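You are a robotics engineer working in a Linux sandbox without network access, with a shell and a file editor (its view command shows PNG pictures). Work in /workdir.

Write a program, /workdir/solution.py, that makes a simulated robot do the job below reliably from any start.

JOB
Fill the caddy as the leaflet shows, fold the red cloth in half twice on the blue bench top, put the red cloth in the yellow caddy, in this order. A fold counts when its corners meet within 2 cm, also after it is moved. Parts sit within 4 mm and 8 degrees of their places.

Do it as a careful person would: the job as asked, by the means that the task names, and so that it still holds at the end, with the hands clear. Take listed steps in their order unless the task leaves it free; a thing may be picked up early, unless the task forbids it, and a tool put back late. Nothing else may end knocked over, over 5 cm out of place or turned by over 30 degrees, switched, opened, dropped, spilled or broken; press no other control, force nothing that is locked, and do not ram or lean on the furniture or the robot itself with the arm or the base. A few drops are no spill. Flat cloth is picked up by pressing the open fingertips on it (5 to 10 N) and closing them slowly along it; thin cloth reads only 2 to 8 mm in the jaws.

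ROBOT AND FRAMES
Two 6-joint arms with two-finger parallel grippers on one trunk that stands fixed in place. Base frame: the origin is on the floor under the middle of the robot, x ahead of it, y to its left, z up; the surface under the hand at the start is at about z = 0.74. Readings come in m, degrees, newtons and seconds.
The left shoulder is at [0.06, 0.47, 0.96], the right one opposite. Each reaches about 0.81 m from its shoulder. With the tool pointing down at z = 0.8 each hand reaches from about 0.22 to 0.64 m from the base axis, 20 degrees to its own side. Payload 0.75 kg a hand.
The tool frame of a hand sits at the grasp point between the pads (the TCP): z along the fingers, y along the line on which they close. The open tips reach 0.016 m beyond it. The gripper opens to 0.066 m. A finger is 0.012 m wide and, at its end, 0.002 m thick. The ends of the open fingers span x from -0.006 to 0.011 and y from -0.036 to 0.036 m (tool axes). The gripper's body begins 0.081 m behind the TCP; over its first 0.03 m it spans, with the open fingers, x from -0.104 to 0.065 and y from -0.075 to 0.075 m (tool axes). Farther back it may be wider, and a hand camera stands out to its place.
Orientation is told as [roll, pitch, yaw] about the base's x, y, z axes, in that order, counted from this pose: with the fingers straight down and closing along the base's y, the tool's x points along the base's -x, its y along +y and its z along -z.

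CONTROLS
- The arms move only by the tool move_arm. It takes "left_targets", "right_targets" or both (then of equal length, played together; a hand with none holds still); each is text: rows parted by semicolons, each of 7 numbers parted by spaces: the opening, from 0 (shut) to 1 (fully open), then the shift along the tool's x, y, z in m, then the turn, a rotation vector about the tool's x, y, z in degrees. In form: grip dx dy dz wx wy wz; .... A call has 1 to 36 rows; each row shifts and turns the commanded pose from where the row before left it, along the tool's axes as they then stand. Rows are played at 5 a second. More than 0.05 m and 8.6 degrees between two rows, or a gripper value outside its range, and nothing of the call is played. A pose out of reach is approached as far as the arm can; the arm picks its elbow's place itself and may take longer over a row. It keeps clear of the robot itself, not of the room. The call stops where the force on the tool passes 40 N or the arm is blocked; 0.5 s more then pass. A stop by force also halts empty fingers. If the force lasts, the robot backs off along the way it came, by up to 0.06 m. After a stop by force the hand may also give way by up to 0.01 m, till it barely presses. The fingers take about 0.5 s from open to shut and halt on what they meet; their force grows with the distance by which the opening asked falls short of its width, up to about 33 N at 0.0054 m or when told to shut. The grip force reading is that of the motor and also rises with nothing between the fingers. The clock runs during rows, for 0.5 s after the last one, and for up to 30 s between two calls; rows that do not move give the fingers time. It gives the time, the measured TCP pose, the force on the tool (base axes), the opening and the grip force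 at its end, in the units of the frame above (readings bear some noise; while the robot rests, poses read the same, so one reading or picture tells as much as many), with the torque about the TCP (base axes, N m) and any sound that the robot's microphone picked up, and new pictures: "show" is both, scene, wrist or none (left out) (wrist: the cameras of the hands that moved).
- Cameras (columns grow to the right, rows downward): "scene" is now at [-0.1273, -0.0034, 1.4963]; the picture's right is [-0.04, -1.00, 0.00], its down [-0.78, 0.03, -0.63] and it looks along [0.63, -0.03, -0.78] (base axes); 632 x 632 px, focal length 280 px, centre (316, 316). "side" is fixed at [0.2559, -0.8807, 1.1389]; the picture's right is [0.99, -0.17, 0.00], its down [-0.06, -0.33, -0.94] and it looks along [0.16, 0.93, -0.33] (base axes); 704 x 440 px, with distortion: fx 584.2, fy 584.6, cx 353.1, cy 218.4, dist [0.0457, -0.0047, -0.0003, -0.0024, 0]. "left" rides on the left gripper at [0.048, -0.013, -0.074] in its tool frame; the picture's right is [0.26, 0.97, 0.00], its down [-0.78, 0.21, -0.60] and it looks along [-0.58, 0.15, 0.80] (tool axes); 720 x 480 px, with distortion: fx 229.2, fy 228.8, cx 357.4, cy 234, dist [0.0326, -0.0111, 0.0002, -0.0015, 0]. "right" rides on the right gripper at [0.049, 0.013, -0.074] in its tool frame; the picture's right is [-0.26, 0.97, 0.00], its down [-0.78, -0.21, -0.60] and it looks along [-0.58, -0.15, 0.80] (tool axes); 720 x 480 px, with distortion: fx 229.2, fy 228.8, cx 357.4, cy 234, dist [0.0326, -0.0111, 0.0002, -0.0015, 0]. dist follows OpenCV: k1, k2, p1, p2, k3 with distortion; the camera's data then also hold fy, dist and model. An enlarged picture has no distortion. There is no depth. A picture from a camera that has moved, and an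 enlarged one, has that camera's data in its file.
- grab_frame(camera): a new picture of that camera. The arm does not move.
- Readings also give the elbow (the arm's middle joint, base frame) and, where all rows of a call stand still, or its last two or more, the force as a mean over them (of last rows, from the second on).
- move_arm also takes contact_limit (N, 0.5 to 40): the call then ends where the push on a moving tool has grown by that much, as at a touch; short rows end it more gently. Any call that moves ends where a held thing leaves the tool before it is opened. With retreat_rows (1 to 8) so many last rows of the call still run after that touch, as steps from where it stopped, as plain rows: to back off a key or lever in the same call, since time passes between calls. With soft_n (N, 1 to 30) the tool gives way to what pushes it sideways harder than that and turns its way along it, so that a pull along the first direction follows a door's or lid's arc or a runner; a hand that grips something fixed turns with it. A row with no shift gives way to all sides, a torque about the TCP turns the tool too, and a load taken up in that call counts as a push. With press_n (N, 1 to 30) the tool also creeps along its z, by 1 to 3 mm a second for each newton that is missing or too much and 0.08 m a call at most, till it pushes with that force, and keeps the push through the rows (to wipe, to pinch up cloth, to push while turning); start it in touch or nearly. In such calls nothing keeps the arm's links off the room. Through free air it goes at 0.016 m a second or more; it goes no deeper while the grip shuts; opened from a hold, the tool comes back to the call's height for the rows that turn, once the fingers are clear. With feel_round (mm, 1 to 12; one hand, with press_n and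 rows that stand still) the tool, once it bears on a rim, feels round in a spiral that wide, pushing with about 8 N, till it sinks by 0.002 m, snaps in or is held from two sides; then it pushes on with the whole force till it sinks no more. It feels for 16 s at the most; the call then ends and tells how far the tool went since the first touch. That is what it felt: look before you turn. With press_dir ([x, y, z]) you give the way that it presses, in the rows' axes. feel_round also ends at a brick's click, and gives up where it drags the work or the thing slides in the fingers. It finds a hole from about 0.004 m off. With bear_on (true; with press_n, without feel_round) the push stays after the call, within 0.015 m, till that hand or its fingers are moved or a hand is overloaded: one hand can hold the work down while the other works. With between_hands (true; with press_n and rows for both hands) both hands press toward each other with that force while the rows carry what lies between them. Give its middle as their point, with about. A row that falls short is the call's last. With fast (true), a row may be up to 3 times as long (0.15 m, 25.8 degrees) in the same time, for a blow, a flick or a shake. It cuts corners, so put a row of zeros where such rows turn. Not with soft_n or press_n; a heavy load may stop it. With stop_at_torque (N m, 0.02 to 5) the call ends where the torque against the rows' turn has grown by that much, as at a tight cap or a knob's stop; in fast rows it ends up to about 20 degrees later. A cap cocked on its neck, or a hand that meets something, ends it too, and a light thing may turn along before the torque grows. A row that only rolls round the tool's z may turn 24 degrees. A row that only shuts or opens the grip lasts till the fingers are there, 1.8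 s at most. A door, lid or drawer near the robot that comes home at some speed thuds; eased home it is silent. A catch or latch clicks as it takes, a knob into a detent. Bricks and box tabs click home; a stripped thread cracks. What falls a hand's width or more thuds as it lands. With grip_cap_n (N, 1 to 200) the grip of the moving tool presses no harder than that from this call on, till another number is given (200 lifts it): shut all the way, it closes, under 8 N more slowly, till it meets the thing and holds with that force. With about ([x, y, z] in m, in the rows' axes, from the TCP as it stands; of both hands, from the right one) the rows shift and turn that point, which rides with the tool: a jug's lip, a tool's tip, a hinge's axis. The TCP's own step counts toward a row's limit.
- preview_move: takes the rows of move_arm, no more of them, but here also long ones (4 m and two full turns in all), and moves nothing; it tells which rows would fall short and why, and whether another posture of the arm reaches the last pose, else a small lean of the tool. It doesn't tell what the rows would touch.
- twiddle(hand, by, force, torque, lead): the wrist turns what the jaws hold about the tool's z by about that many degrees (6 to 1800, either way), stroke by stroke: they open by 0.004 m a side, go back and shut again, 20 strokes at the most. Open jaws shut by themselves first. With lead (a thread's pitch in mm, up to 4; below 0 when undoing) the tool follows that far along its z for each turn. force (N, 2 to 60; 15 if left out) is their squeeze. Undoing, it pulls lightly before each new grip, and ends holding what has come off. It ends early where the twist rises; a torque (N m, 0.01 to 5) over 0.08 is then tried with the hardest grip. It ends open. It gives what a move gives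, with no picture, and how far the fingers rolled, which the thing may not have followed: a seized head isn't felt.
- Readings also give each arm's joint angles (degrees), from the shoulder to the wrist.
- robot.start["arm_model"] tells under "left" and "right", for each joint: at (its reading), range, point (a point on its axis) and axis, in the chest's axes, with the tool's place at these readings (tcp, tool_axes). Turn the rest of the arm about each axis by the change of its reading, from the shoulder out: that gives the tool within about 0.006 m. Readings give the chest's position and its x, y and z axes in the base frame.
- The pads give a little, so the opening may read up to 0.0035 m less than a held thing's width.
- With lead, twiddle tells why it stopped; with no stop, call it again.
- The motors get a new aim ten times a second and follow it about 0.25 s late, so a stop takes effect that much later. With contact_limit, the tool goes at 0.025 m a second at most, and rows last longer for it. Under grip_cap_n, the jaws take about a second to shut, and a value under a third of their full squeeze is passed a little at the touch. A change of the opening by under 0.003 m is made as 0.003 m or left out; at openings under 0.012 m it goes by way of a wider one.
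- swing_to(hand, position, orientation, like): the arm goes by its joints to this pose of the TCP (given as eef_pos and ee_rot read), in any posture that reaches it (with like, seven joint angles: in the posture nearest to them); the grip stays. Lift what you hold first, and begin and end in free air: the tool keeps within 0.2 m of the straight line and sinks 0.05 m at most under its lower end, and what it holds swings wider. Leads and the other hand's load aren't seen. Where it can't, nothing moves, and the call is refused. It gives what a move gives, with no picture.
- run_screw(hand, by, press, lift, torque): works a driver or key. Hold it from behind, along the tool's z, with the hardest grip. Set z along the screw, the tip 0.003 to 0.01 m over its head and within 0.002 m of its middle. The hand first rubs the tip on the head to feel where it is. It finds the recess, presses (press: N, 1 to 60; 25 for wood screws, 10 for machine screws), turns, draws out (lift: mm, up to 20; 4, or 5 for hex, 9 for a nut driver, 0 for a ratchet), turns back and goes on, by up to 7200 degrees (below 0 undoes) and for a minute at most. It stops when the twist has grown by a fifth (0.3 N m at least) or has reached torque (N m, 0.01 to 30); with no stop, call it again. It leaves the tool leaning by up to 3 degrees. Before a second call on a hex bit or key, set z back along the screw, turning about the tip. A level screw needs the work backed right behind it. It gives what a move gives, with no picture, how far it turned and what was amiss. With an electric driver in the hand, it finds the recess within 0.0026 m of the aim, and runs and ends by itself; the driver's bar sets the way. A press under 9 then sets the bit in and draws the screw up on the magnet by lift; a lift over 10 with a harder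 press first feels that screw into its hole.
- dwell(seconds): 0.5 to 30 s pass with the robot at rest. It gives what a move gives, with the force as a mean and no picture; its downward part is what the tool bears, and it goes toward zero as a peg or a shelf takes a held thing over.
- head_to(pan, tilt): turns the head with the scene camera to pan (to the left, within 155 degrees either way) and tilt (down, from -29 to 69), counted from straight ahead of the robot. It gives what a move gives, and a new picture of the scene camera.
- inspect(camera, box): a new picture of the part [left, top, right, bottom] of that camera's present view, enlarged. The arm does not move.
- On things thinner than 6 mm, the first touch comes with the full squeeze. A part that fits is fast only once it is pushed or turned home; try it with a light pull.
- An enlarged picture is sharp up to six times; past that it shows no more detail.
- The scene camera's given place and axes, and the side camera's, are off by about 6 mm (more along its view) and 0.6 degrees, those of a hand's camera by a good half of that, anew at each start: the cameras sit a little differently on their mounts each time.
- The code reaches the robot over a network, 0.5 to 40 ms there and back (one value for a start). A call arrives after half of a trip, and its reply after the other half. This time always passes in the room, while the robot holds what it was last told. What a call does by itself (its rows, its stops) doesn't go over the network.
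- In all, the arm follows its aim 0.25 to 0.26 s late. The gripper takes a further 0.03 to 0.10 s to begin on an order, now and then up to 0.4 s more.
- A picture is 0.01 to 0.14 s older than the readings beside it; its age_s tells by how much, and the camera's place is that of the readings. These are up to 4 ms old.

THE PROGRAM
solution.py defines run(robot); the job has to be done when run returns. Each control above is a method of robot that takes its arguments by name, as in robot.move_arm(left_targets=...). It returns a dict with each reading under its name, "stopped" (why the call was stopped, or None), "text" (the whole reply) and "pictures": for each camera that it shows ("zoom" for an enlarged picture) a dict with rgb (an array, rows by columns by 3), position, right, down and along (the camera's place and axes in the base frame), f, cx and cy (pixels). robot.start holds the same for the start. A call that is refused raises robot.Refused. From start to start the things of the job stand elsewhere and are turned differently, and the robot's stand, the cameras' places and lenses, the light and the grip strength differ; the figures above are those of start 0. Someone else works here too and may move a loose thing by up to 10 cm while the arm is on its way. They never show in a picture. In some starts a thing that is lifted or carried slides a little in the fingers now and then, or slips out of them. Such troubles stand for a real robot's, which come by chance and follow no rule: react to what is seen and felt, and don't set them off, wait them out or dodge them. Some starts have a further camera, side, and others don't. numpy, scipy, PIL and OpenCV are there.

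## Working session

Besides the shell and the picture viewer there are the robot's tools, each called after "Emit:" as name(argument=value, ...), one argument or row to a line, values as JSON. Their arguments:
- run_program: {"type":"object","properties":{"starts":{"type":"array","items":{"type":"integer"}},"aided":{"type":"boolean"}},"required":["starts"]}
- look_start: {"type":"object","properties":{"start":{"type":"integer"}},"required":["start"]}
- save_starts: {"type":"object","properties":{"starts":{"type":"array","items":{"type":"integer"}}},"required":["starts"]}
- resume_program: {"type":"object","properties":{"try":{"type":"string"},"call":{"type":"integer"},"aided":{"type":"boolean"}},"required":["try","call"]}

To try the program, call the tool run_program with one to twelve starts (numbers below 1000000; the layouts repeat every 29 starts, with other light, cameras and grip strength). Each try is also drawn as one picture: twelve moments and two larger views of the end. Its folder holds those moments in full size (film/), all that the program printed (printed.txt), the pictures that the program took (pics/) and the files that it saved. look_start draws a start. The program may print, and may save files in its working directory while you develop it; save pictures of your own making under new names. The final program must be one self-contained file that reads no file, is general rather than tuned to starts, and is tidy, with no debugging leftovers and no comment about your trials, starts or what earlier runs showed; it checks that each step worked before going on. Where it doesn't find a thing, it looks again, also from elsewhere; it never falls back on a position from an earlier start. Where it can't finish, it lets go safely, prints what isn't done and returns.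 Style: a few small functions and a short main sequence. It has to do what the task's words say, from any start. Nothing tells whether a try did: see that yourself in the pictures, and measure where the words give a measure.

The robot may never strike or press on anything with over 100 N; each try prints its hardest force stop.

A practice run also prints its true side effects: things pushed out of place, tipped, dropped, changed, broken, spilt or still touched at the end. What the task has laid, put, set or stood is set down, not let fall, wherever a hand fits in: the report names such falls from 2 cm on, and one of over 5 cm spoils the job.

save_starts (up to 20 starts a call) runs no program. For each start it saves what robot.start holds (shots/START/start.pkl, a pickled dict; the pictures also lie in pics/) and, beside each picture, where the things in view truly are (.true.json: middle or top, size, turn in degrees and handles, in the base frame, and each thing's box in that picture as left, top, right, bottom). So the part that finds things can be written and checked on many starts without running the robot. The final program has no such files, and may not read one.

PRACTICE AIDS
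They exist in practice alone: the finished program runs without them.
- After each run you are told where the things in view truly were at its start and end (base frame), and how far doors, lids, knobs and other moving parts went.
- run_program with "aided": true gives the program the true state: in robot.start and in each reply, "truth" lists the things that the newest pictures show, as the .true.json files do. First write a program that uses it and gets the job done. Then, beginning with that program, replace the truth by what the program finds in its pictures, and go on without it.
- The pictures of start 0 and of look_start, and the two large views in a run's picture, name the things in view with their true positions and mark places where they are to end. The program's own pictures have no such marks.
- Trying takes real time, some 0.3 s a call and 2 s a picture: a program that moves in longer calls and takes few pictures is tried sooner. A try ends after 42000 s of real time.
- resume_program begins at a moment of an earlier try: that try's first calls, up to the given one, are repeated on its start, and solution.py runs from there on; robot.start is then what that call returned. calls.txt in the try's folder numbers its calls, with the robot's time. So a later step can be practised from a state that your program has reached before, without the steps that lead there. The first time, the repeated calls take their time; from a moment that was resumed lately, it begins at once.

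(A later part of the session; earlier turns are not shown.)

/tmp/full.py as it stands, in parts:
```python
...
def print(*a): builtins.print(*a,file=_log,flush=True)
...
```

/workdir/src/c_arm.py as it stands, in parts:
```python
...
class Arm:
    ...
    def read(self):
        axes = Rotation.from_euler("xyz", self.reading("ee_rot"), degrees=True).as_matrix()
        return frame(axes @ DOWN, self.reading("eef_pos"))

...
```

```bash
cd /workdir && echo == 121; sed -n '/^SAVE fold /,$p' runs/097_start121/log.txt | cut -c1-220 | head -50; echo == 128; sed -n '/^SAVE turned/,$p' runs/097_start128/log.txt | cut -c1-260 | head -34
```

```text
== 121
SAVE fold 463.8
over 216 0.4
over 211 0.4
haul 1.59 14 [-0.083 -0.122  0.029] [0. 0.] [ 0.4  -0.16] 0
calib right 134 [-2.3 -2.1  2.3  0.6  0.1  0. ]
wall r t 473.6 [ 0.613 -0.361  0.765] [-0.5  0.4 -4.2 -0.2  0.2  0.1] F [-6.0, -2.4, 4.5] gap 0.0038 33.6
hauled r t 482.4 [ 0.315 -0.284  0.769] [-2.4 -1.6  0.2 -0.5  1.   1.5] F [6.3, 4.0, -10.7] gap 0.0053 33.0
caddy [ 0.378 -0.15 ] 10.0 off plan [-22.  10.  10.] seen [ 3. -0. -1.] [[1, 2, 0, 0], [0, 1, 0, 0], [-1, 2, 0, 0], [0, 1, 0, 0], [0, 0, 0, 0], [0, 0, 0, 0], [0, 1, 0, 0]]
haul 1.48 8 [-0.037  0.122  0.029] [0. 0.] [ 0.4  -0.16] 0
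calib right 148 [ 4.2  0.  -0.1 -0.2 -0.3 -0.2]
wall r t 499.0 [ 0.324 -0.037  0.766] [-0.2 -1.8 -2.6 -0.2 -0.1  0.2] F [1.2, 3.8, 9.4] gap 0.0038 33.3
hauled r t 503.7 [ 0.362 -0.041  0.77 ] [-0.2 -3.1  1.  -0.3  0.3 -0.3] F [-8.8, -16.8, -1.3] gap 0.0038 32.6
caddy [ 0.397 -0.164] 0.0 off plan [-3. -4. -0.] seen [ 4. -1. -0.] [[1, 0, 0, 0], [0, 0, 0, 0], [-1, 0, 0, 0], [0, -1, 0, 0], [1, -1, 0, 0], [0, -1, 0, 0], [0, -1, 0, 0]]
fingers left 1.0 [-2.   1.8 -2.9 -0.1  0.   0. ]
calib left 116 [-5.  -5.3 20.7  1.9 -0.4 -0. ]
calib left 77 [ 8.   2.9  2.3 -0.2  1.3 -0.2]
calib left 89 [ -4.6 -11.   -7.9   1.7  -0.2   0.5]
calib left 131 [-0.8  1.7  3.3 -0.2 -0.2  0.8]
C see 524.2 [436, 370, 6] rel [[-2, 7, -5], [1, -4, -3], [4, 4, -1]] S 12 pairs 6 12 0.781 0.27 
  seen [[17, 16], [12, 8], [6, 3], [17, 8]] box-own [-121, 209] [-137, 0] size [147, 190] -7
sight left 13 107 [ 2.  -2.7 -2.1 -0.2 -0.  -0.2]
the cloth isn't where it was; trying again
C see 533.2 [436, 370, 6] rel [[-2, 7, -5], [1, -4, -3], [4, 4, -1]] S 12 pairs 6 12 0.781 0.27 
  seen [[17, 16], [12, 8], [6, 3], [17, 8]] box-own [-121, 209] [-137, 0] size [147, 190] -7
sight left 13 107 [ 1.4 -2.9 -2.1 -0.2  0.  -0.2]
the cloth isn't where it was; trying again
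C see 542.0 [436, 370, 6] rel [[-2, 7, -5], [1, -4, -3], [4, 4, -1]] S 12 pairs 6 12 0.781 0.27 
  seen [[18, 16], [12, 8], [6, 3], [17, 8]] box-own [-121, 209] [-138, 0] size [146, 191] -7
sight left 13 107 [ 1.2 -2.8 -2.1 -0.2 -0.  -0.1]
the cloth isn't where it was; trying again
over 157 0.8
haul 0.23 16 [-0.083 -0.122  0.029] [0. 0.] [ 0.506 -0.26 ] 81
calib right 131 [ 2.9 -0.4 -0.4 -0.3 -0.2  0. ]
wall r t 562.1 [ 0.317 -0.287  0.766] [-0.3 -1.  -2.5  0.3  0.4  0.5] F [-2.6, -0.4, 6.6] gap 0.0038 33.3
hauled r t 572.2 [ 0.615 -0.368  0.772] [ 1.7 -7.2  3.5 -0.6 -0.1 -2.9] F [-16.5, -6.0, -0.5] gap 0.0053 33.5
caddy [ 0.527 -0.25 ] 71.0 off plan [ 21.  10. -10.] seen [ 0.  0. -1.] [[-1, 1, 0, 0], [-2, -1, 0, 0], [-2, 0, 0, 0], [-1, 1, 0, 0], [-2, -1, 0, 0], [-1, 0, 0, 0], [-2, -1, 0, 0]]
haul 0.05 4 [-0.037  0.122  0.029] [0. 0.] [ 0.506 -0.26 ] 81
calib right 166 [-1.6  1.1  0.5  0.   0.1  0. ]
wall r t 589.0 [ 0.399 -0.247  0.767] [-0.9 -3.2 -2.3 -0.2  0.2  0.1] F [-3.3, -1.9, 4.5] gap 0.0038 32.7
hauled r t 591.3 [ 0.38  -0.276  0.769] [ 0.6  1.4  0.4 -0.2  0.6 -2.2] F [11.1, 6.5, -11.7] gap 0.0038 32.8
caddy [ 0.507 -0.263] 78.0 off plan [ 1. -3. -3.] seen [ 0.  0. -0.] [[-2, 1, 0, 0], [-2, -1, 0, 0], [-2, -1, 0, 0], [-2, 1, 0, 0], [-1, 0, 0, 0], [-1, 0, 0, 0], [-1, 0, 0, 0]]
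Traceback (most recent call last):
  File "solution.py", line 1794, in run
    step(cell)
    ~~~~^^^^^^
  File "solution.py", line 1768, in put_away
    persist(cell, turn_cloth)
    ~~~~~~~^^^^^^^^^^^^^^^^^^
  File "solution.py", line 1730, in persist
    raise Trouble(f"the step '{step.__name__.replace('_', ' ')}' doesn't work")
== 128
SAVE turned 514.3
C see 515.3 [336, 360, 6] rel [[1, -9, -5], [0, 5, -4], [-5, -6, -1]] S 14 pairs 8 14 0.773 0.28 
  seen [[0, 4], [1, 3], [12, 8], [-2, 3]] box-own [-7, 9] [7, -173] size [168, 189] 3
brink 0.5359
felt [-0. -1.] [0, 0, 2] [-13.1, -3.2, 23.6]
felt [-1. -0.] [-2, -5, -2] [4.1, 11.8, -9.5]
felt [-1. -0.] [-3, 0, -2] [1.7, 17.4, -14.9]
C see 538.9 [336, 360, 6] rel [[1, -9, -5], [0, 5, -4], [-5, -6, -1]] S 14 pairs 8 14 0.773 0.28 
  seen [[0, 4], [1, 3], [12, 8], [-2, 3]] box-own [-7, 9] [7, -173] size [168, 189] 3
edge [ -16.1 -203.7    4.4] 0.192
F edge [[6, -9, 6], [1, -15, 5], [7, -18, 1], [7, -4, 2]] d [-3, -1] S 14 0.066
sight left 64 121 [-0.   0.  -4.6  0.   0.  -0.3]
felt [-0. -1.] [-1, 0, -3] [-1.9, 0.7, 14.1]
felt [-0. -1.] [-2, 0, -1] [0.0, -0.4, 7.6]
slid l t 553.0 [0.43  0.501 0.759] [ 2.9 -2.5 -0.5 -0.1 -0.2  0.9] F [-9.7, -4.3, 12.0] gap 0.066 0.2
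C see 557.9 [349, 561, 2] rel [[2, -11, -11], [1, 1, -16], [-5, -5, -1]] S 17 pairs 7 13 0.773 0.28 
  seen [[-1, 4], [1, 6], [14, 14], [-5, -2]] box-own [-7, 5] [-4, -167] size [169, 176] 2
edge [0.2 1.7 0.5] 0.192
F edge [[4, -13, 2], [-1, -18, 1], [6, -24, -9], [5, -12, -14]] d [-4, 3] S 17 0.066
align [-6, 0, 0]
under l t 567.5 [0.385 0.542 0.749] [-0.9 -2.1  0.5 -0.3  0.4 -0.1] F [-2.2, -2.8, -6.3] gap 0.0658 0.0
FIRM [(0.0074, 5.5)]
shut l t 576.8 [0.374 0.556 0.762] [ 0.5 -0.5  3.5 -0.4 -0.4  0.2] F [4.1, 3.1, -3.4] gap 0.005 32.6
F shut [[6, -12, 40], [1, -19, 37], [20, -34, -8], [24, -26, 19]] d [-18, 14] S 54 0.005
  tool [[9, 2, -43], [14, 19, 8], [6, 1, -12], [17, 3, -40]] 0.005 32.6
C hang 581.1 [469, 435, 284] rel [[2, -5, -57], [11, -3, -30], [-5, -3, -4]] S 57 pairs 7 29 1.024 0.12 
  tool [[3, -9, -43], [7, 14, 10], [-2, -4, -12], [8, -6, -40]] 0.0046 31.9
over 163 4.9
the left hand can't reach [ 0.38 -0.21  1.07]; trying again
STOP 596.2 stopped in row 8 (left hand): the force on the tool changed by as much as was asked; the commanded pose now lies on the row's line, as far along as the tool got
C see 603.8 [487, 340, 30] rel [[-45, 94, -5], [-63, 100, 6], [-55, 50, 14]] S 119 pairs 76 22 0.801 0.18 
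  seen [[-1, 5], [1, 10], [18, 13], [19, 19]] box-own [51, 201] [-78, -1] size [148, 184] -53
C bay 603.8 [487, 340, 30] rel [[-45, 94, -5], [-63, 100, 6], [-55, 50, 14]] S 119 pairs 76 22 0.801 0.18 ('inF', [602, -12], [[691, -116], [728, -85], [609, 62], [543, -55]])
C see 604.9 [487, 340, 30] rel [[-45, 94, -5], [-63, 100, 6], [-55, 50, 14]] S 119 pairs 76 22 0.801 0.18 
```

```bash
cd /workdir && echo == 132; grep -v "^  low" runs/097_start132/log.txt | sed -n '/^seated red/,$p' | cut -c1-240 | head -60; cat src/b_view.py | sed -n '150,244p'
```

```text
== 132
seated red [1.] (array([-0.4, -0.7,  0.5]), 158, 0)
over 192 0.2
cand spirit 0.003 0.7 [ 0.298 -0.325  0.738] [0.001 0.   ]
loc spirit [ 0.298 -0.325  0.738] (array([ 1.4,  0.9, -2.2]), 38, 0)
plan right [ 0.525 -0.464  0.745] [ 0. 30. 30.]
take spirit right 0.78 [-1.3  0.6  1.3 -0.4 -0.1 -0. ]
shut r t 170.2 [ 0.298 -0.324  0.827] [ 0.3 -1.1 -1.6 -0.5  0.2 -0.3] F [-0.3, 0.1, 3.1] gap 0.0178 22.4
STOP 172.3 stopped in row 6 (right hand): the held thing left the tool; the commanded pose is now the measured one
stopped in row 6 (right hand): the held thing left the tool; the commanded pose is now the measured one; trying again
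over 191 0.2
cand spirit 0.003 0.69 [ 0.299 -0.326  0.74 ] [-0.002  0.   ]
loc spirit [ 0.299 -0.325  0.74 ] (array([ 0.1,  1.4, -0.7]), 39, 0)
plan right [ 0.525 -0.464  0.745] [ 0. 30. 30.]
take spirit right 0.79 [ 0.   0.1 -0.3 -0.4 -0.4  0. ]
shut r t 185.6 [ 0.299 -0.324  0.827] [-0.6 -0.3 -1.1 -0.1 -0.1 -0.4] F [0.1, -1.1, 5.6] gap 0.0178 22.5
STOP 187.8 stopped in row 6 (right hand): the held thing left the tool; the commanded pose is now the measured one
stopped in row 6 (right hand): the held thing left the tool; the commanded pose is now the measured one; trying again
TEXT 188.9 heard: crash
over 195 0.2
cand spirit 0.003 0.38 [ 0.634 -0.075  0.742] [-0.001 -0.002]
cand spirit 0.06 0.38 [ 0.639 -0.075  0.741] [-0.054  0.004]
cand spirit 0.003 0.25 [ 0.606 -0.074  0.743] [-0.002  0.002]
cand spirit 0.06 0.3 [ 0.606 -0.078  0.743] [-0.014  0.051]
cand spirit 0.003 0.23 [ 0.605 -0.113  0.744] [-0.003  0.001]
cand spirit 0.06 0.26 [ 0.606 -0.126  0.744] [-0.018  0.047]
cand spirit 0.003 0.09 [0.184 0.154 0.744] [0.003 0.002]
cand spirit 0.06 0.08 [0.188 0.147 0.745] [-0.046  0.054]
cand spirit 0.003 0.13 [ 0.232 -0.585  0.741] [-0.     0.001]
cand spirit 0.06 0.12 [ 0.233 -0.583  0.744] [-0.002  0.004]
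cand spirit 0.003 0.22 [ 0.602 -0.114  0.744] [0.    0.001]
cand spirit 0.06 0.24 [ 0.605 -0.114  0.745] [-0.047  0.   ]
cand spirit 0.003 0.34 [ 0.621 -0.053  0.743] [-0.001 -0.001]
cand spirit 0.06 0.28 [ 0.623 -0.051  0.742] [-0.028  0.044]
cand spirit 0.003 0.27 [ 0.602 -0.067  0.744] [ 0.001 -0.001]
cand spirit 0.06 0.24 [ 0.603 -0.068  0.744] [-0.02   0.049]
cand spirit 0.003 0.16 [ 0.568 -0.198  0.741] [ 0.002 -0.002]
cand spirit 0.06 0.19 [ 0.56  -0.195  0.743] [0.037 0.037]
cand spirit 0.003 0.12 [ 0.529 -0.173  0.742] [0.    0.002]
cand spirit 0.06 0.14 [ 0.54  -0.184  0.743] [0.014 0.05 ]
cand spirit 0.003 0.23 [ 0.454 -0.395  0.741] [-0.002 -0.002]
cand spirit 0.06 0.24 [ 0.45  -0.4    0.741] [0.056 0.043]
cand spirit 0.003 0.19 [ 0.398 -0.336  0.743] [ 0.002 -0.002]
cand spirit 0.06 0.2 [ 0.399 -0.339  0.739] [ 0.011 -0.016]
Traceback (most recent call last):
  File "solution.py", line 1794, in run
    step(cell)
    ~~~~^^^^^^
  File "solution.py", line 1143, in fill
    stow(cell, part)
    ~~~~^^^^^^^^^^^^
  File "solution.py", line 1122, in stow
    spots, pose = free_spots(cell, view), locate(cell, view, part)
                                          ~~~~~~^^^^^^^^^^^^^^^^^^
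  File "solution.py", line 914, in locate
    raise Trouble(f"the {part.name} isn't seen standing anywhere")
<run_path>.Trouble: the spirit isn't seen standing anywhere

Stopped, because the spirit isn't seen standing anywhere. Not done: fill the caddy, fold the cloth, put the cloth in the caddy, check it all.
        yellow, red = yellowness(wide), wide[..., 0] + 1
        inner = np.minimum(yellow[:, :-15], yellow[:, 5:-10])
        fall = np.where(plain[:, None], 1 - red[:, 15:] / red[:, 5:-10], inner - yellow[:, 15:])
        return norm(rows[:, :-4] - rows[:, 4:], axis=2) / 12 * np.clip(fall / 0.08 - 1, 0, 1) * (inner > 0.06)

    x, information, met = max((fit_edges(lambda x: view.pixel(edges, view.pose @ nudge(x)), strength, np.repeat(spread, 3),
                                         reaches[first:]) for first in range(len(reaches) - 2)), key=lambda fit: fit[2].sum())
    return view.pose @ nudge(x), information, met


def find_caddy(view):
    """Search a scene picture for the caddy: its pose, and how many of its edges were met."""
    outline = view.outline(yellowness(view.rgb) > 0.17, BENCH + 0.015)
    (x, y), _, angle = cv2.minAreaRect(outline[:, :2].astype(np.float32))
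    shifts, fits = np.arange(-0.021, 0.022, 0.003), []
    for quarter in (0, 90, 180, 270):
        caddy = best_overlap(view, np.array([
            frame(turn(UP * rad(angle + quarter + off)), (x + dx, y + dy, BENCH))
            for off in (-3, -1.5, 0, 1.5, 3) for dx in shifts for dy in shifts]))
        pose, _, met = fit_caddy(view, caddy, (0.02, 0.03), (8, 5, 3, 3))
        fits.append((view.pose @ inv(pose) @ caddy, met.sum()))
    return max(fits, key=lambda fit: fit[1])


# ---------------------------------------------------------------- the cloth and the bench

def redness(rgb):
    """About 0.6 on the cloth; below 0.2 on the bench, the caddy and wood."""
    red, green, blue = np.moveaxis(rgb, -1, 0)
    return (red - green - np.abs(green - blue)) / (red + 20)


class Cloth:
    """The cloth as a picture shows it. Its corners go near left, near right, far right, far left."""

    def __init__(self, view):
        self.view, self.outline = view, view.outline(redness(view.rgb) > 0.2, BENCH + 0.002)
        angle = rad((cv2.minAreaRect(self.outline[:, :2].astype(np.float32))[2] + 45) % 90 - 45)
        self.corners = np.array([self.outline[np.argmax(self.outline @ along(angle + way))]
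                                 for way in rad([135, 225, 315, 45])])
        self.middle = self.corners.mean(0)
        self.leftward = unit(self.corners[0] - self.corners[1])
        self.ahead = np.cross(self.leftward, UP)
        self.width = norm(self.corners[0] - self.corners[1])
        self.sides = norm(self.corners[[3, 2]] - self.corners[[0, 1]], axis=1)
        self.depth = self.sides.max()

    def rim(self, point, way):
        """Where the outline is met from a point within it, along a way."""
        offsets = self.outline - point
        ahead = offsets[(np.abs(offsets @ np.cross(UP, way)) < 0.02) & (offsets @ way > 0)] @ way
        if not len(ahead):
            raise Trouble("the cloth is out of shape")
        return point + way * np.median(ahead)

    def side_frame(self, right, length):
        """A frame at a right corner, with its y along the near or far side there, fitted over some length."""
        across, onward = ((self.outline - self.corners[right]) @ way for way in (self.leftward, self.ahead))
        side = (np.abs(onward) < 0.035) & (across > 0.02) & (across < length)
        if side.sum() < 10:
            raise Trouble("the cloth is out of shape")
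        return on_bench(self.corner(right), heading(self.ahead) - np.polyfit(across[side], onward[side], 1)[0])

    def corner(self, which, later=None):
        """A corner of the box that holds all the layers there, in this picture or a later one."""
        ways, outline = np.array([self.ahead, self.leftward]), (Cloth(later) if later else self).outline
        ways *= np.sign(ways @ (self.corners[which] - self.middle))[:, None]
        corner = outline[np.argmax(outline @ ways.sum(0))]
        near = outline[norm(outline - corner, axis=1) < 0.04]
        return np.percentile(near @ ways.T, 92, axis=0) @ ways + UP * BENCH

    def fit(self, view):
        """The camera pose from which the outline looks as it does, its information, and the edges met."""
        red, edges = redness(view.rgb), np.stack([self.outline[:-12:8], self.outline[12::8]])

        def strength(pixels):
            rows = sample(red, pixels)
            return (rows[:, :-4] - rows[:, 4:]) / 0.1 * (sample(view.rgb.max(2), pixels)[:, 4:] > 70)

        x, information, met = fit_edges(lambda x: view.pixel(edges, view.pose @ nudge(x)),
                                        strength, np.repeat([0.008, 0.015], 3), (24, 12, 6, 4))
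        return view.pose @ nudge(x), information, met


def find_brink(view, xs, ys):
    """Which of the ys is the bench's left edge, where its blue gives way to the pale wall beyond."""
    rgb = sample(view.rgb, view.pixel(np.stack(np.broadcast_arrays(xs[:, None], ys, BENCH), -1)))
    inner, outer = rgb[:, :-8] + 1, rgb[:, 8:] + 1
    steps = np.log(outer[..., 0] / inner[..., 0])
    fading = np.log(inner[..., 2] / outer[..., 2]) + steps
    steps = np.where((inner[..., 2] > 1.2 * inner[..., 0]) & (inner[..., 2] > 70) & (fading > 0.1), steps, 0)
    score = np.convolve(np.nan_to_num(steps).clip(0).mean(0), np.ones(5) / 5, "same")
    if score.max() < 0.03:
        raise Trouble("the bench's edge isn't in view")
    return ys[4 + score.argmax()]
```

```bash
cd /workdir && cat mont.py; ls runs/097_start121/pics | grep png | tail -32 | tr '\n' ' '; echo; awk '$2>520 && $2<545' runs/097_start121/calls.txt | tr '\n' ';'; echo; ls runs/097_start128/pics | grep png | tail -24 | tr '\n' ' ';  awk '$2>575 && $2<606' runs/097_start128/calls.txt | tr '\n' ';'
```

```text
import sys,glob,cv2,numpy as np
# usage: mont.py runglob[,runglob] pattern cols size [first last]
runs,pat,cols,sz=sys.argv[1],sys.argv[2],int(sys.argv[3]),int(sys.argv[4])
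fs=[]
for rg in runs.split(','):
  for run in sorted(glob.glob('runs/'+rg)):
    f=sorted(f for p in pat.split(',') for f in glob.glob(f'{run}/pics/*{p}*.png')+glob.glob(f'{run}/*{p}*.png') if '/000_' not in f)
    if len(sys.argv)>5: f=f[int(sys.argv[5]):(int(sys.argv[6]) or None)]
    fs+=f
ims=[]
for f in fs:
    im=cv2.imread(f); k=sz/im.shape[1]; im=cv2.resize(im,None,fx=k,fy=k,interpolation=cv2.INTER_AREA)
    cv2.putText(im,f.split('/')[1][9:]+':'+f.split('/')[-1][:-4],(3,14),0,0.45,(0,0,0),3)
    cv2.putText(im,f.split('/')[1][9:]+':'+f.split('/')[-1][:-4],(3,14),0,0.45,(0,255,255),1); ims.append(im)
rows=[ims[i:i+cols] for i in range(0,len(ims),cols)]
W=np.zeros((sum(max(i.shape[0] for i in r) for r in rows),cols*sz,3),np.uint8); y=0
for r in rows:
    for j,im in enumerate(r): W[y:y+im.shape[0],j*sz:j*sz+im.shape[1]]=im
    y+=max(i.shape[0] for i in r)
cv2.imwrite('v/a.png',W); print(len(ims),W.shape)
431_zoom.png 433_scene.png 434_zoom.png 435_zoom.png 438_right.png 448_scene.png 449_zoom.png 452_right.png 461_scene.png 462_zoom.png 465_left.png 466_zoom.png 468_zoom.png 470_zoom.png 472_zoom.png 474_scene.png 475_zoom.png 478_left.png 484_scene.png 485_zoom.png 488_left.png 494_scene.png 495_zoom.png 498_left.png 506_scene.png 507_zoom.png 510_right.png 520_scene.png 521_zoom.png 524_right.png 533_scene.png 534_zoom.png 
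436 520.3 s swing_to;437 520.3 s inspect;438 523.0 s swing_to;439 524.2 s head_to;440 524.2 s inspect;441 526.0 s swing_to;442 526.7 s move_arm;443 526.7 s grab_frame;444 527.5 s move_arm;445 528.4 s move_arm;446 529.5 s move_arm;447 530.4 s move_arm;448 532.2 s swing_to;449 533.2 s head_to;450 533.2 s inspect;451 535.0 s swing_to;452 535.7 s move_arm;453 535.7 s grab_frame;454 536.5 s move_arm;455 537.4 s move_arm;456 538.5 s move_arm;457 539.2 s move_arm;458 541.0 s swing_to;459 542.0 s head_to;460 542.0 s inspect;461 543.8 s swing_to;462 544.5 s move_arm;463 544.5 s grab_frame;
565_scene.png 566_zoom.png 569_left.png 575_scene.png 576_zoom.png 577_scene.png 578_zoom.png 581_left.png 587_scene.png 588_zoom.png 591_scene.png 592_zoom.png 593_scene.png 594_zoom.png 595_zoom.png 598_right.png 608_scene.png 609_zoom.png 612_right.png 622_scene.png 623_zoom.png 626_right.png 635_scene.png 636_zoom.png 507 575.6 s move_arm;508 576.8 s move_arm;509 576.8 s inspect;510 581.1 s move_arm;511 581.1 s inspect;512 582.4 s head_to;513 582.4 s inspect;514 583.5 s head_to;515 584.3 s inspect;516 585.1 s inspect;517 596.2 s move_arm;518 597.6 s move_arm;519 598.6 s move_arm;520 599.9 s move_arm;521 600.8 s move_arm;522 602.6 s swing_to;523 603.8 s head_to;524 603.8 s inspect;525 604.9 s head_to;526 604.9 s inspect;
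```

```bash
cd /workdir && cat > mp.py <<'E'
# mp.py cols size file...
import sys,cv2,numpy as np
cols,sz=int(sys.argv[1]),int(sys.argv[2]); ims=[]
for f in sys.argv[3:]:
    im=cv2.imread(f); k=sz/im.shape[1]; im=cv2.resize(im,None,fx=k,fy=k,interpolation=cv2.INTER_AREA)
    t=f.split('/')[1][9:]+':'+f.split('/')[-1][:-4]
    cv2.putText(im,t,(3,14),0,0.45,(0,0,0),3); cv2.putText(im,t,(3,14),0,0.45,(0,255,255),1); ims.append(im)
rows=[ims[i:i+cols] for i in range(0,len(ims),cols)]
W=np.zeros((sum(max(i.shape[0] for i in r) for r in rows),cols*sz,3),np.uint8); y=0
for r in rows:
    for j,im in enumerate(r): W[y:y+im.shape[0],j*sz:j*sz+im.shape[1]]=im
    y+=max(i.shape[0] for i in r)
cv2.imwrite('v/a.png',W)
E
ls runs/097_start128/pics | grep png | tail -44 | head -22 | tr '\n' ' '; p=runs/097_start121/pics; python3 mp.py 3 460 $p/466_zoom.png $p/468_zoom.png $p/470_zoom.png $p/472_zoom.png $p/475_zoom.png $p/478_left.png
```

```text
488_left.png 497_scene.png 498_zoom.png 499_scene.png 500_zoom.png 519_scene.png 520_zoom.png 523_left.png 535_scene.png 536_zoom.png 540_zoom.png 549_zoom.png 551_zoom.png 552_scene.png 553_zoom.png 554_scene.png 555_zoom.png 556_zoom.png 563_scene.png 564_zoom.png 565_scene.png 566_zoom.png 
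```

View /workdir/v/a.png

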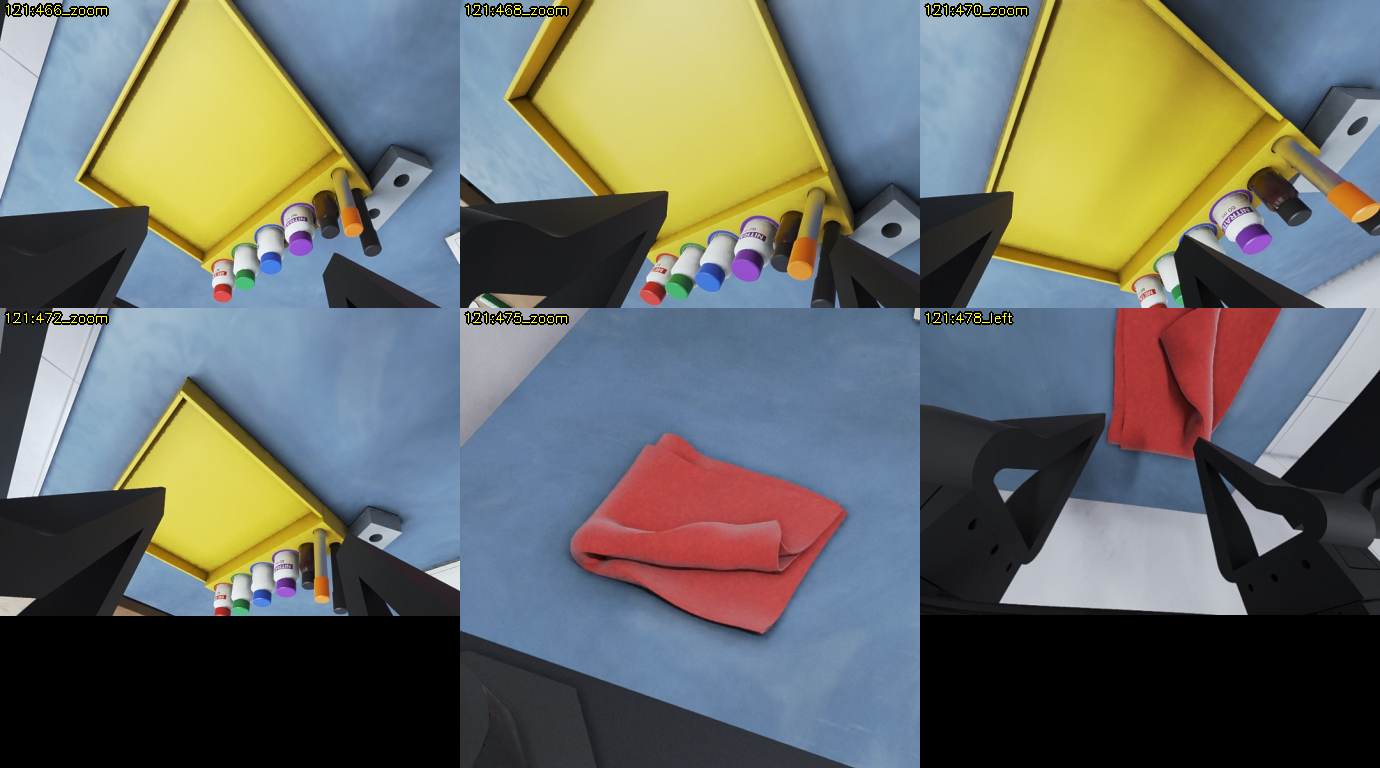

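```bash
cd /workdir && cat > pk.py <<'E'
# pk.py RUN tagregex [nth] -> list picture files taken at the time of the log line "C <tag> t"
import sys,re,glob,os
run,rx=sys.argv[1:3]; nth=int(sys.argv[3]) if len(sys.argv)>3 else 0
for d in sorted(glob.glob(f'runs/{run}_start*')):
    L=open(d+'/log.txt').read().split('\n'); 
    a,b=rx.split('>') if '>' in rx else ('',rx)
    i=next((i for i,l in enumerate(L) if re.match(a,l)),None)
    if i is None: continue
    ts=[float(l.split()[2]) for l in L[i:] if re.match(b,l)]
    if len(ts)<=max(nth,-nth-1): continue
    calls=[l.split() for l in open(d+'/calls.txt') if l[0].isdigit()]
    shots=[c for c in calls if c[3] in('inspect','grab_frame','head_to')]
    pics=sorted((f for f in glob.glob(d+'/pics/*.png') if '/000_' not in f),key=lambda f:int(os.path.basename(f).split('_')[0]))
    k=[j for j,c in enumerate(shots) if abs(float(c[1])-ts[nth])<.11]
    if k and len(pics)==len(shots): print(pics[k[-1]],end=' ')
    else: print('mismatch',d,len(pics),len(shots),file=sys.stderr)
E
python3 mp.py 5 300 $(python3 pk.py 097 'SAVE fold >C see')
```

```text
(no output)
```

View /workdir/v/a.png

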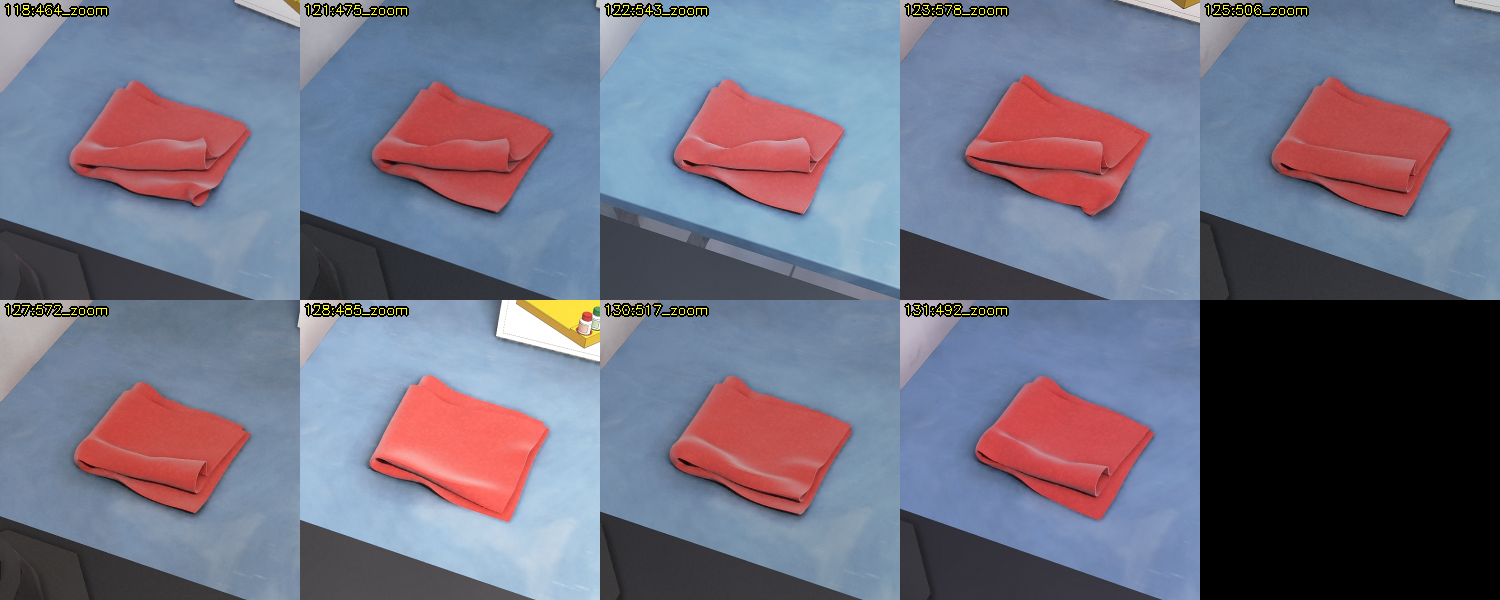

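```bash
cd /workdir && python3 mp.py 6 250 $(python3 pk.py 097 'SAVE turned>C see') $(python3 pk.py 097 'SAVE laid>C bay') $(python3 pk.py 097 'SAVE fold1>C see' 0 | cut -d' ' -f1-4)
```

```text
(no output)
```

View /workdir/v/a.png

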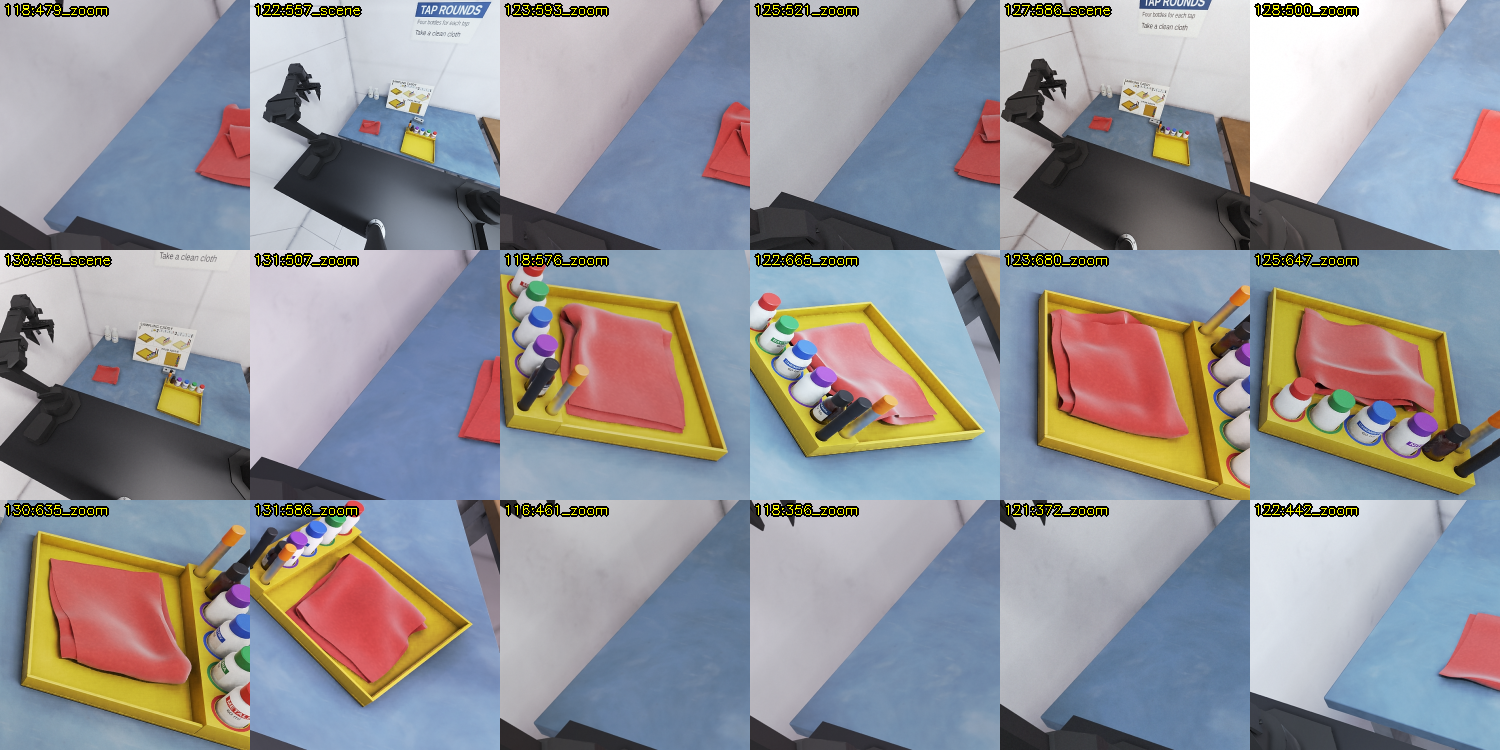

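```bash
cd /workdir && p=runs/097_start128/pics; python3 mp.py 3 460 $p/540_zoom.png $p/549_zoom.png $p/551_zoom.png $p/553_zoom.png $p/555_zoom.png $p/556_zoom.png; cat src/h5.py src/i1.py; grep -A3 -E "^(haul|caddy)" runs/097_start128/log.txt | grep -E "^(haul|caddy)" | cut -c1-200
```

```text
def slide_test(cell,N=7,builtin=0):
    arm,cloth=cell.left,see_cloth(cell)
    brink=apply(cell.G,[.4,.62,.74])[1]
    touch=tip_pose((cloth.depth/2,-.067,.003),np.pi/2)
    strip=on_bench(cloth.corner(0),heading(cloth.ahead))
    hover(arm,strip@touch,cloth); light=arm.press(strip@touch,3 if builtin else N)
    end=on_bench((.31,brink+.045))
    for s in np.linspace(0,1,7):
        F=blend(strip,end,s)
        if builtin:
            arm.move(F@touch,step=.015,press_n=N)
        elif s: arm.move(F@touch,step=.015)
        cell.call('grab_frame',camera='scene')
        print('s',round(s,2),(gap(F@touch,arm.hand())*U).round(1),arm.reading('force'),mm(apply(inv(arm.hand()@TIP),own(cell))[[0,1],:2]))
# experiment: feel_round after a deliberate miss
def insert(arm, part, yaw):
    goal, mouth = seat(arm.cell.caddy, part), RIM - FLOOR
    arm.carry(arm.raised(upright(arm, goal, yaw), CARRY))
    for attempt in range(4):
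        sightings = [arm.held]
        for height in (0.055, 0.035 - 0.004 * attempt, 0.012):
            arm.move(arm.raised(upright(arm, goal, yaw), mouth + height), step=0.015)
            goal = sight_hole(arm, part, goal, sightings)
        w=(PARTS.index(part)+int(arm.cell.robot.start['left_joint angles'][0]*10))%4*90
        off=along(yaw+rad(w))*.0025*(attempt==0)
        left = lower(arm, shifted(goal,off), mouth)
        print('left',part.name,round(left*1e3,1),w)
        if left>.012 and attempt==0:
            r=arm.cell.call('move_arm',**{arm.side+'_targets':'0 0 0 0 0 0 0;0 0 0 0 0 0 0'},press_n=5,feel_round=4,press_dir=(-arm.hand()[2,:3]).tolist())
            print('FEEL',part.name,w,r['stopped'],mm((arm.hand()@arm.held)[:3,3]-goal[:3,3]))
            arm.look(corners_round(part,goal,.04)); print('FEELT',err(arm.cell,part,goal))
            left=((arm.hand()@arm.held)[:3,3]-goal[:3,3])[2]
            arm.aim,arm.stopped=arm.read(),True
            if left<.025: left=lower(arm,goal,mouth); print('left2',left)
        if left < 0.012:
            return let_go(arm, 0.011)
        arm.move(arm.raised(arm.hand(), 0.03), step=0.01)
    raise Trouble(f"the {part.name} doesn't go into its hole")
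def fold(cell): raise Trouble('END')
haul 0.32 21 [-0.037  0.122  0.029] [0. 0.] [ 0.4  -0.16] 0
hauled r t 475.8 [ 0.366 -0.041  0.769] [ 3.4 -3.3  0.5 -0.1  0.5 -1.3] F [-9.8, -15.9, -0.5] gap 0.0036 33.4
caddy [ 0.405 -0.165] -1.0 off plan [ 5. -5. -1.] seen [13. -1. -0.] [[-1, 2, 0, 0], [-1, 3, 0, 0], [-1, 2, 0, 0], [-1, 3, 0, 0], [-2, 2, 0, 0], [-2, 2, 0, 0], [-1, 1, 0, 0]]
haul 2.55 23 [-0.128 -0.003  0.029] [-90.   0.] [ 0.476 -0.449] 75
caddy [ 0.405 -0.165] -1.0 off plan [-71. 284. -76.] seen [13. -1. -0.] [[-2, 2, 0, 0], [-1, 3, 0, 0], [-1, 2, 0, 0], [-1, 3, 0, 0], [-2, 2, 0, 0], [-2, 2, 0, 0], [-1, 1, 0, 0]]
haul 2.01 24 [-0.037  0.122  0.029] [0. 0.] [ 0.476 -0.449] 75
hauled r t 674.7 [ 0.347 -0.448  0.772] [-1.   4.   2.8  0.6  0.7 -2.7] F [-7.7, 2.0, 2.5] gap 0.0065 32.6
caddy [ 0.463 -0.496] 60.0 off plan [-12. -48. -15.] seen [-0. -1. -0.] [[0, -1, 0, 0], [-1, -1, 0, 0], [-1, 1, 0, 0], [-1, 2, 0, 0], [0, -1, 0, 0], [0, 0, 0, 0], [0, 0, 0, 0]]
haul 0.06 5 [-0.083 -0.122  0.029] [0. 0.] [ 0.476 -0.449] 75
hauled r t 694.4 [ 0.573 -0.566  0.774] [ 1.4 -5.5  5.5 -0.4 -0.2 -0.6] F [-13.0, 1.4, 0.1] gap 0.0036 33.2
caddy [ 0.48  -0.454] 74.0 off plan [ 5. -5. -1.] seen [ 1. -1. -0.] [[0, 0, 0, 0], [0, 0, 0, 0], [-1, 1, 0, 0], [-2, 1, 0, 0], [0, -1, 0, 0], [0, 0, 0, 0], [-1, 0, 0, 0]]
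```

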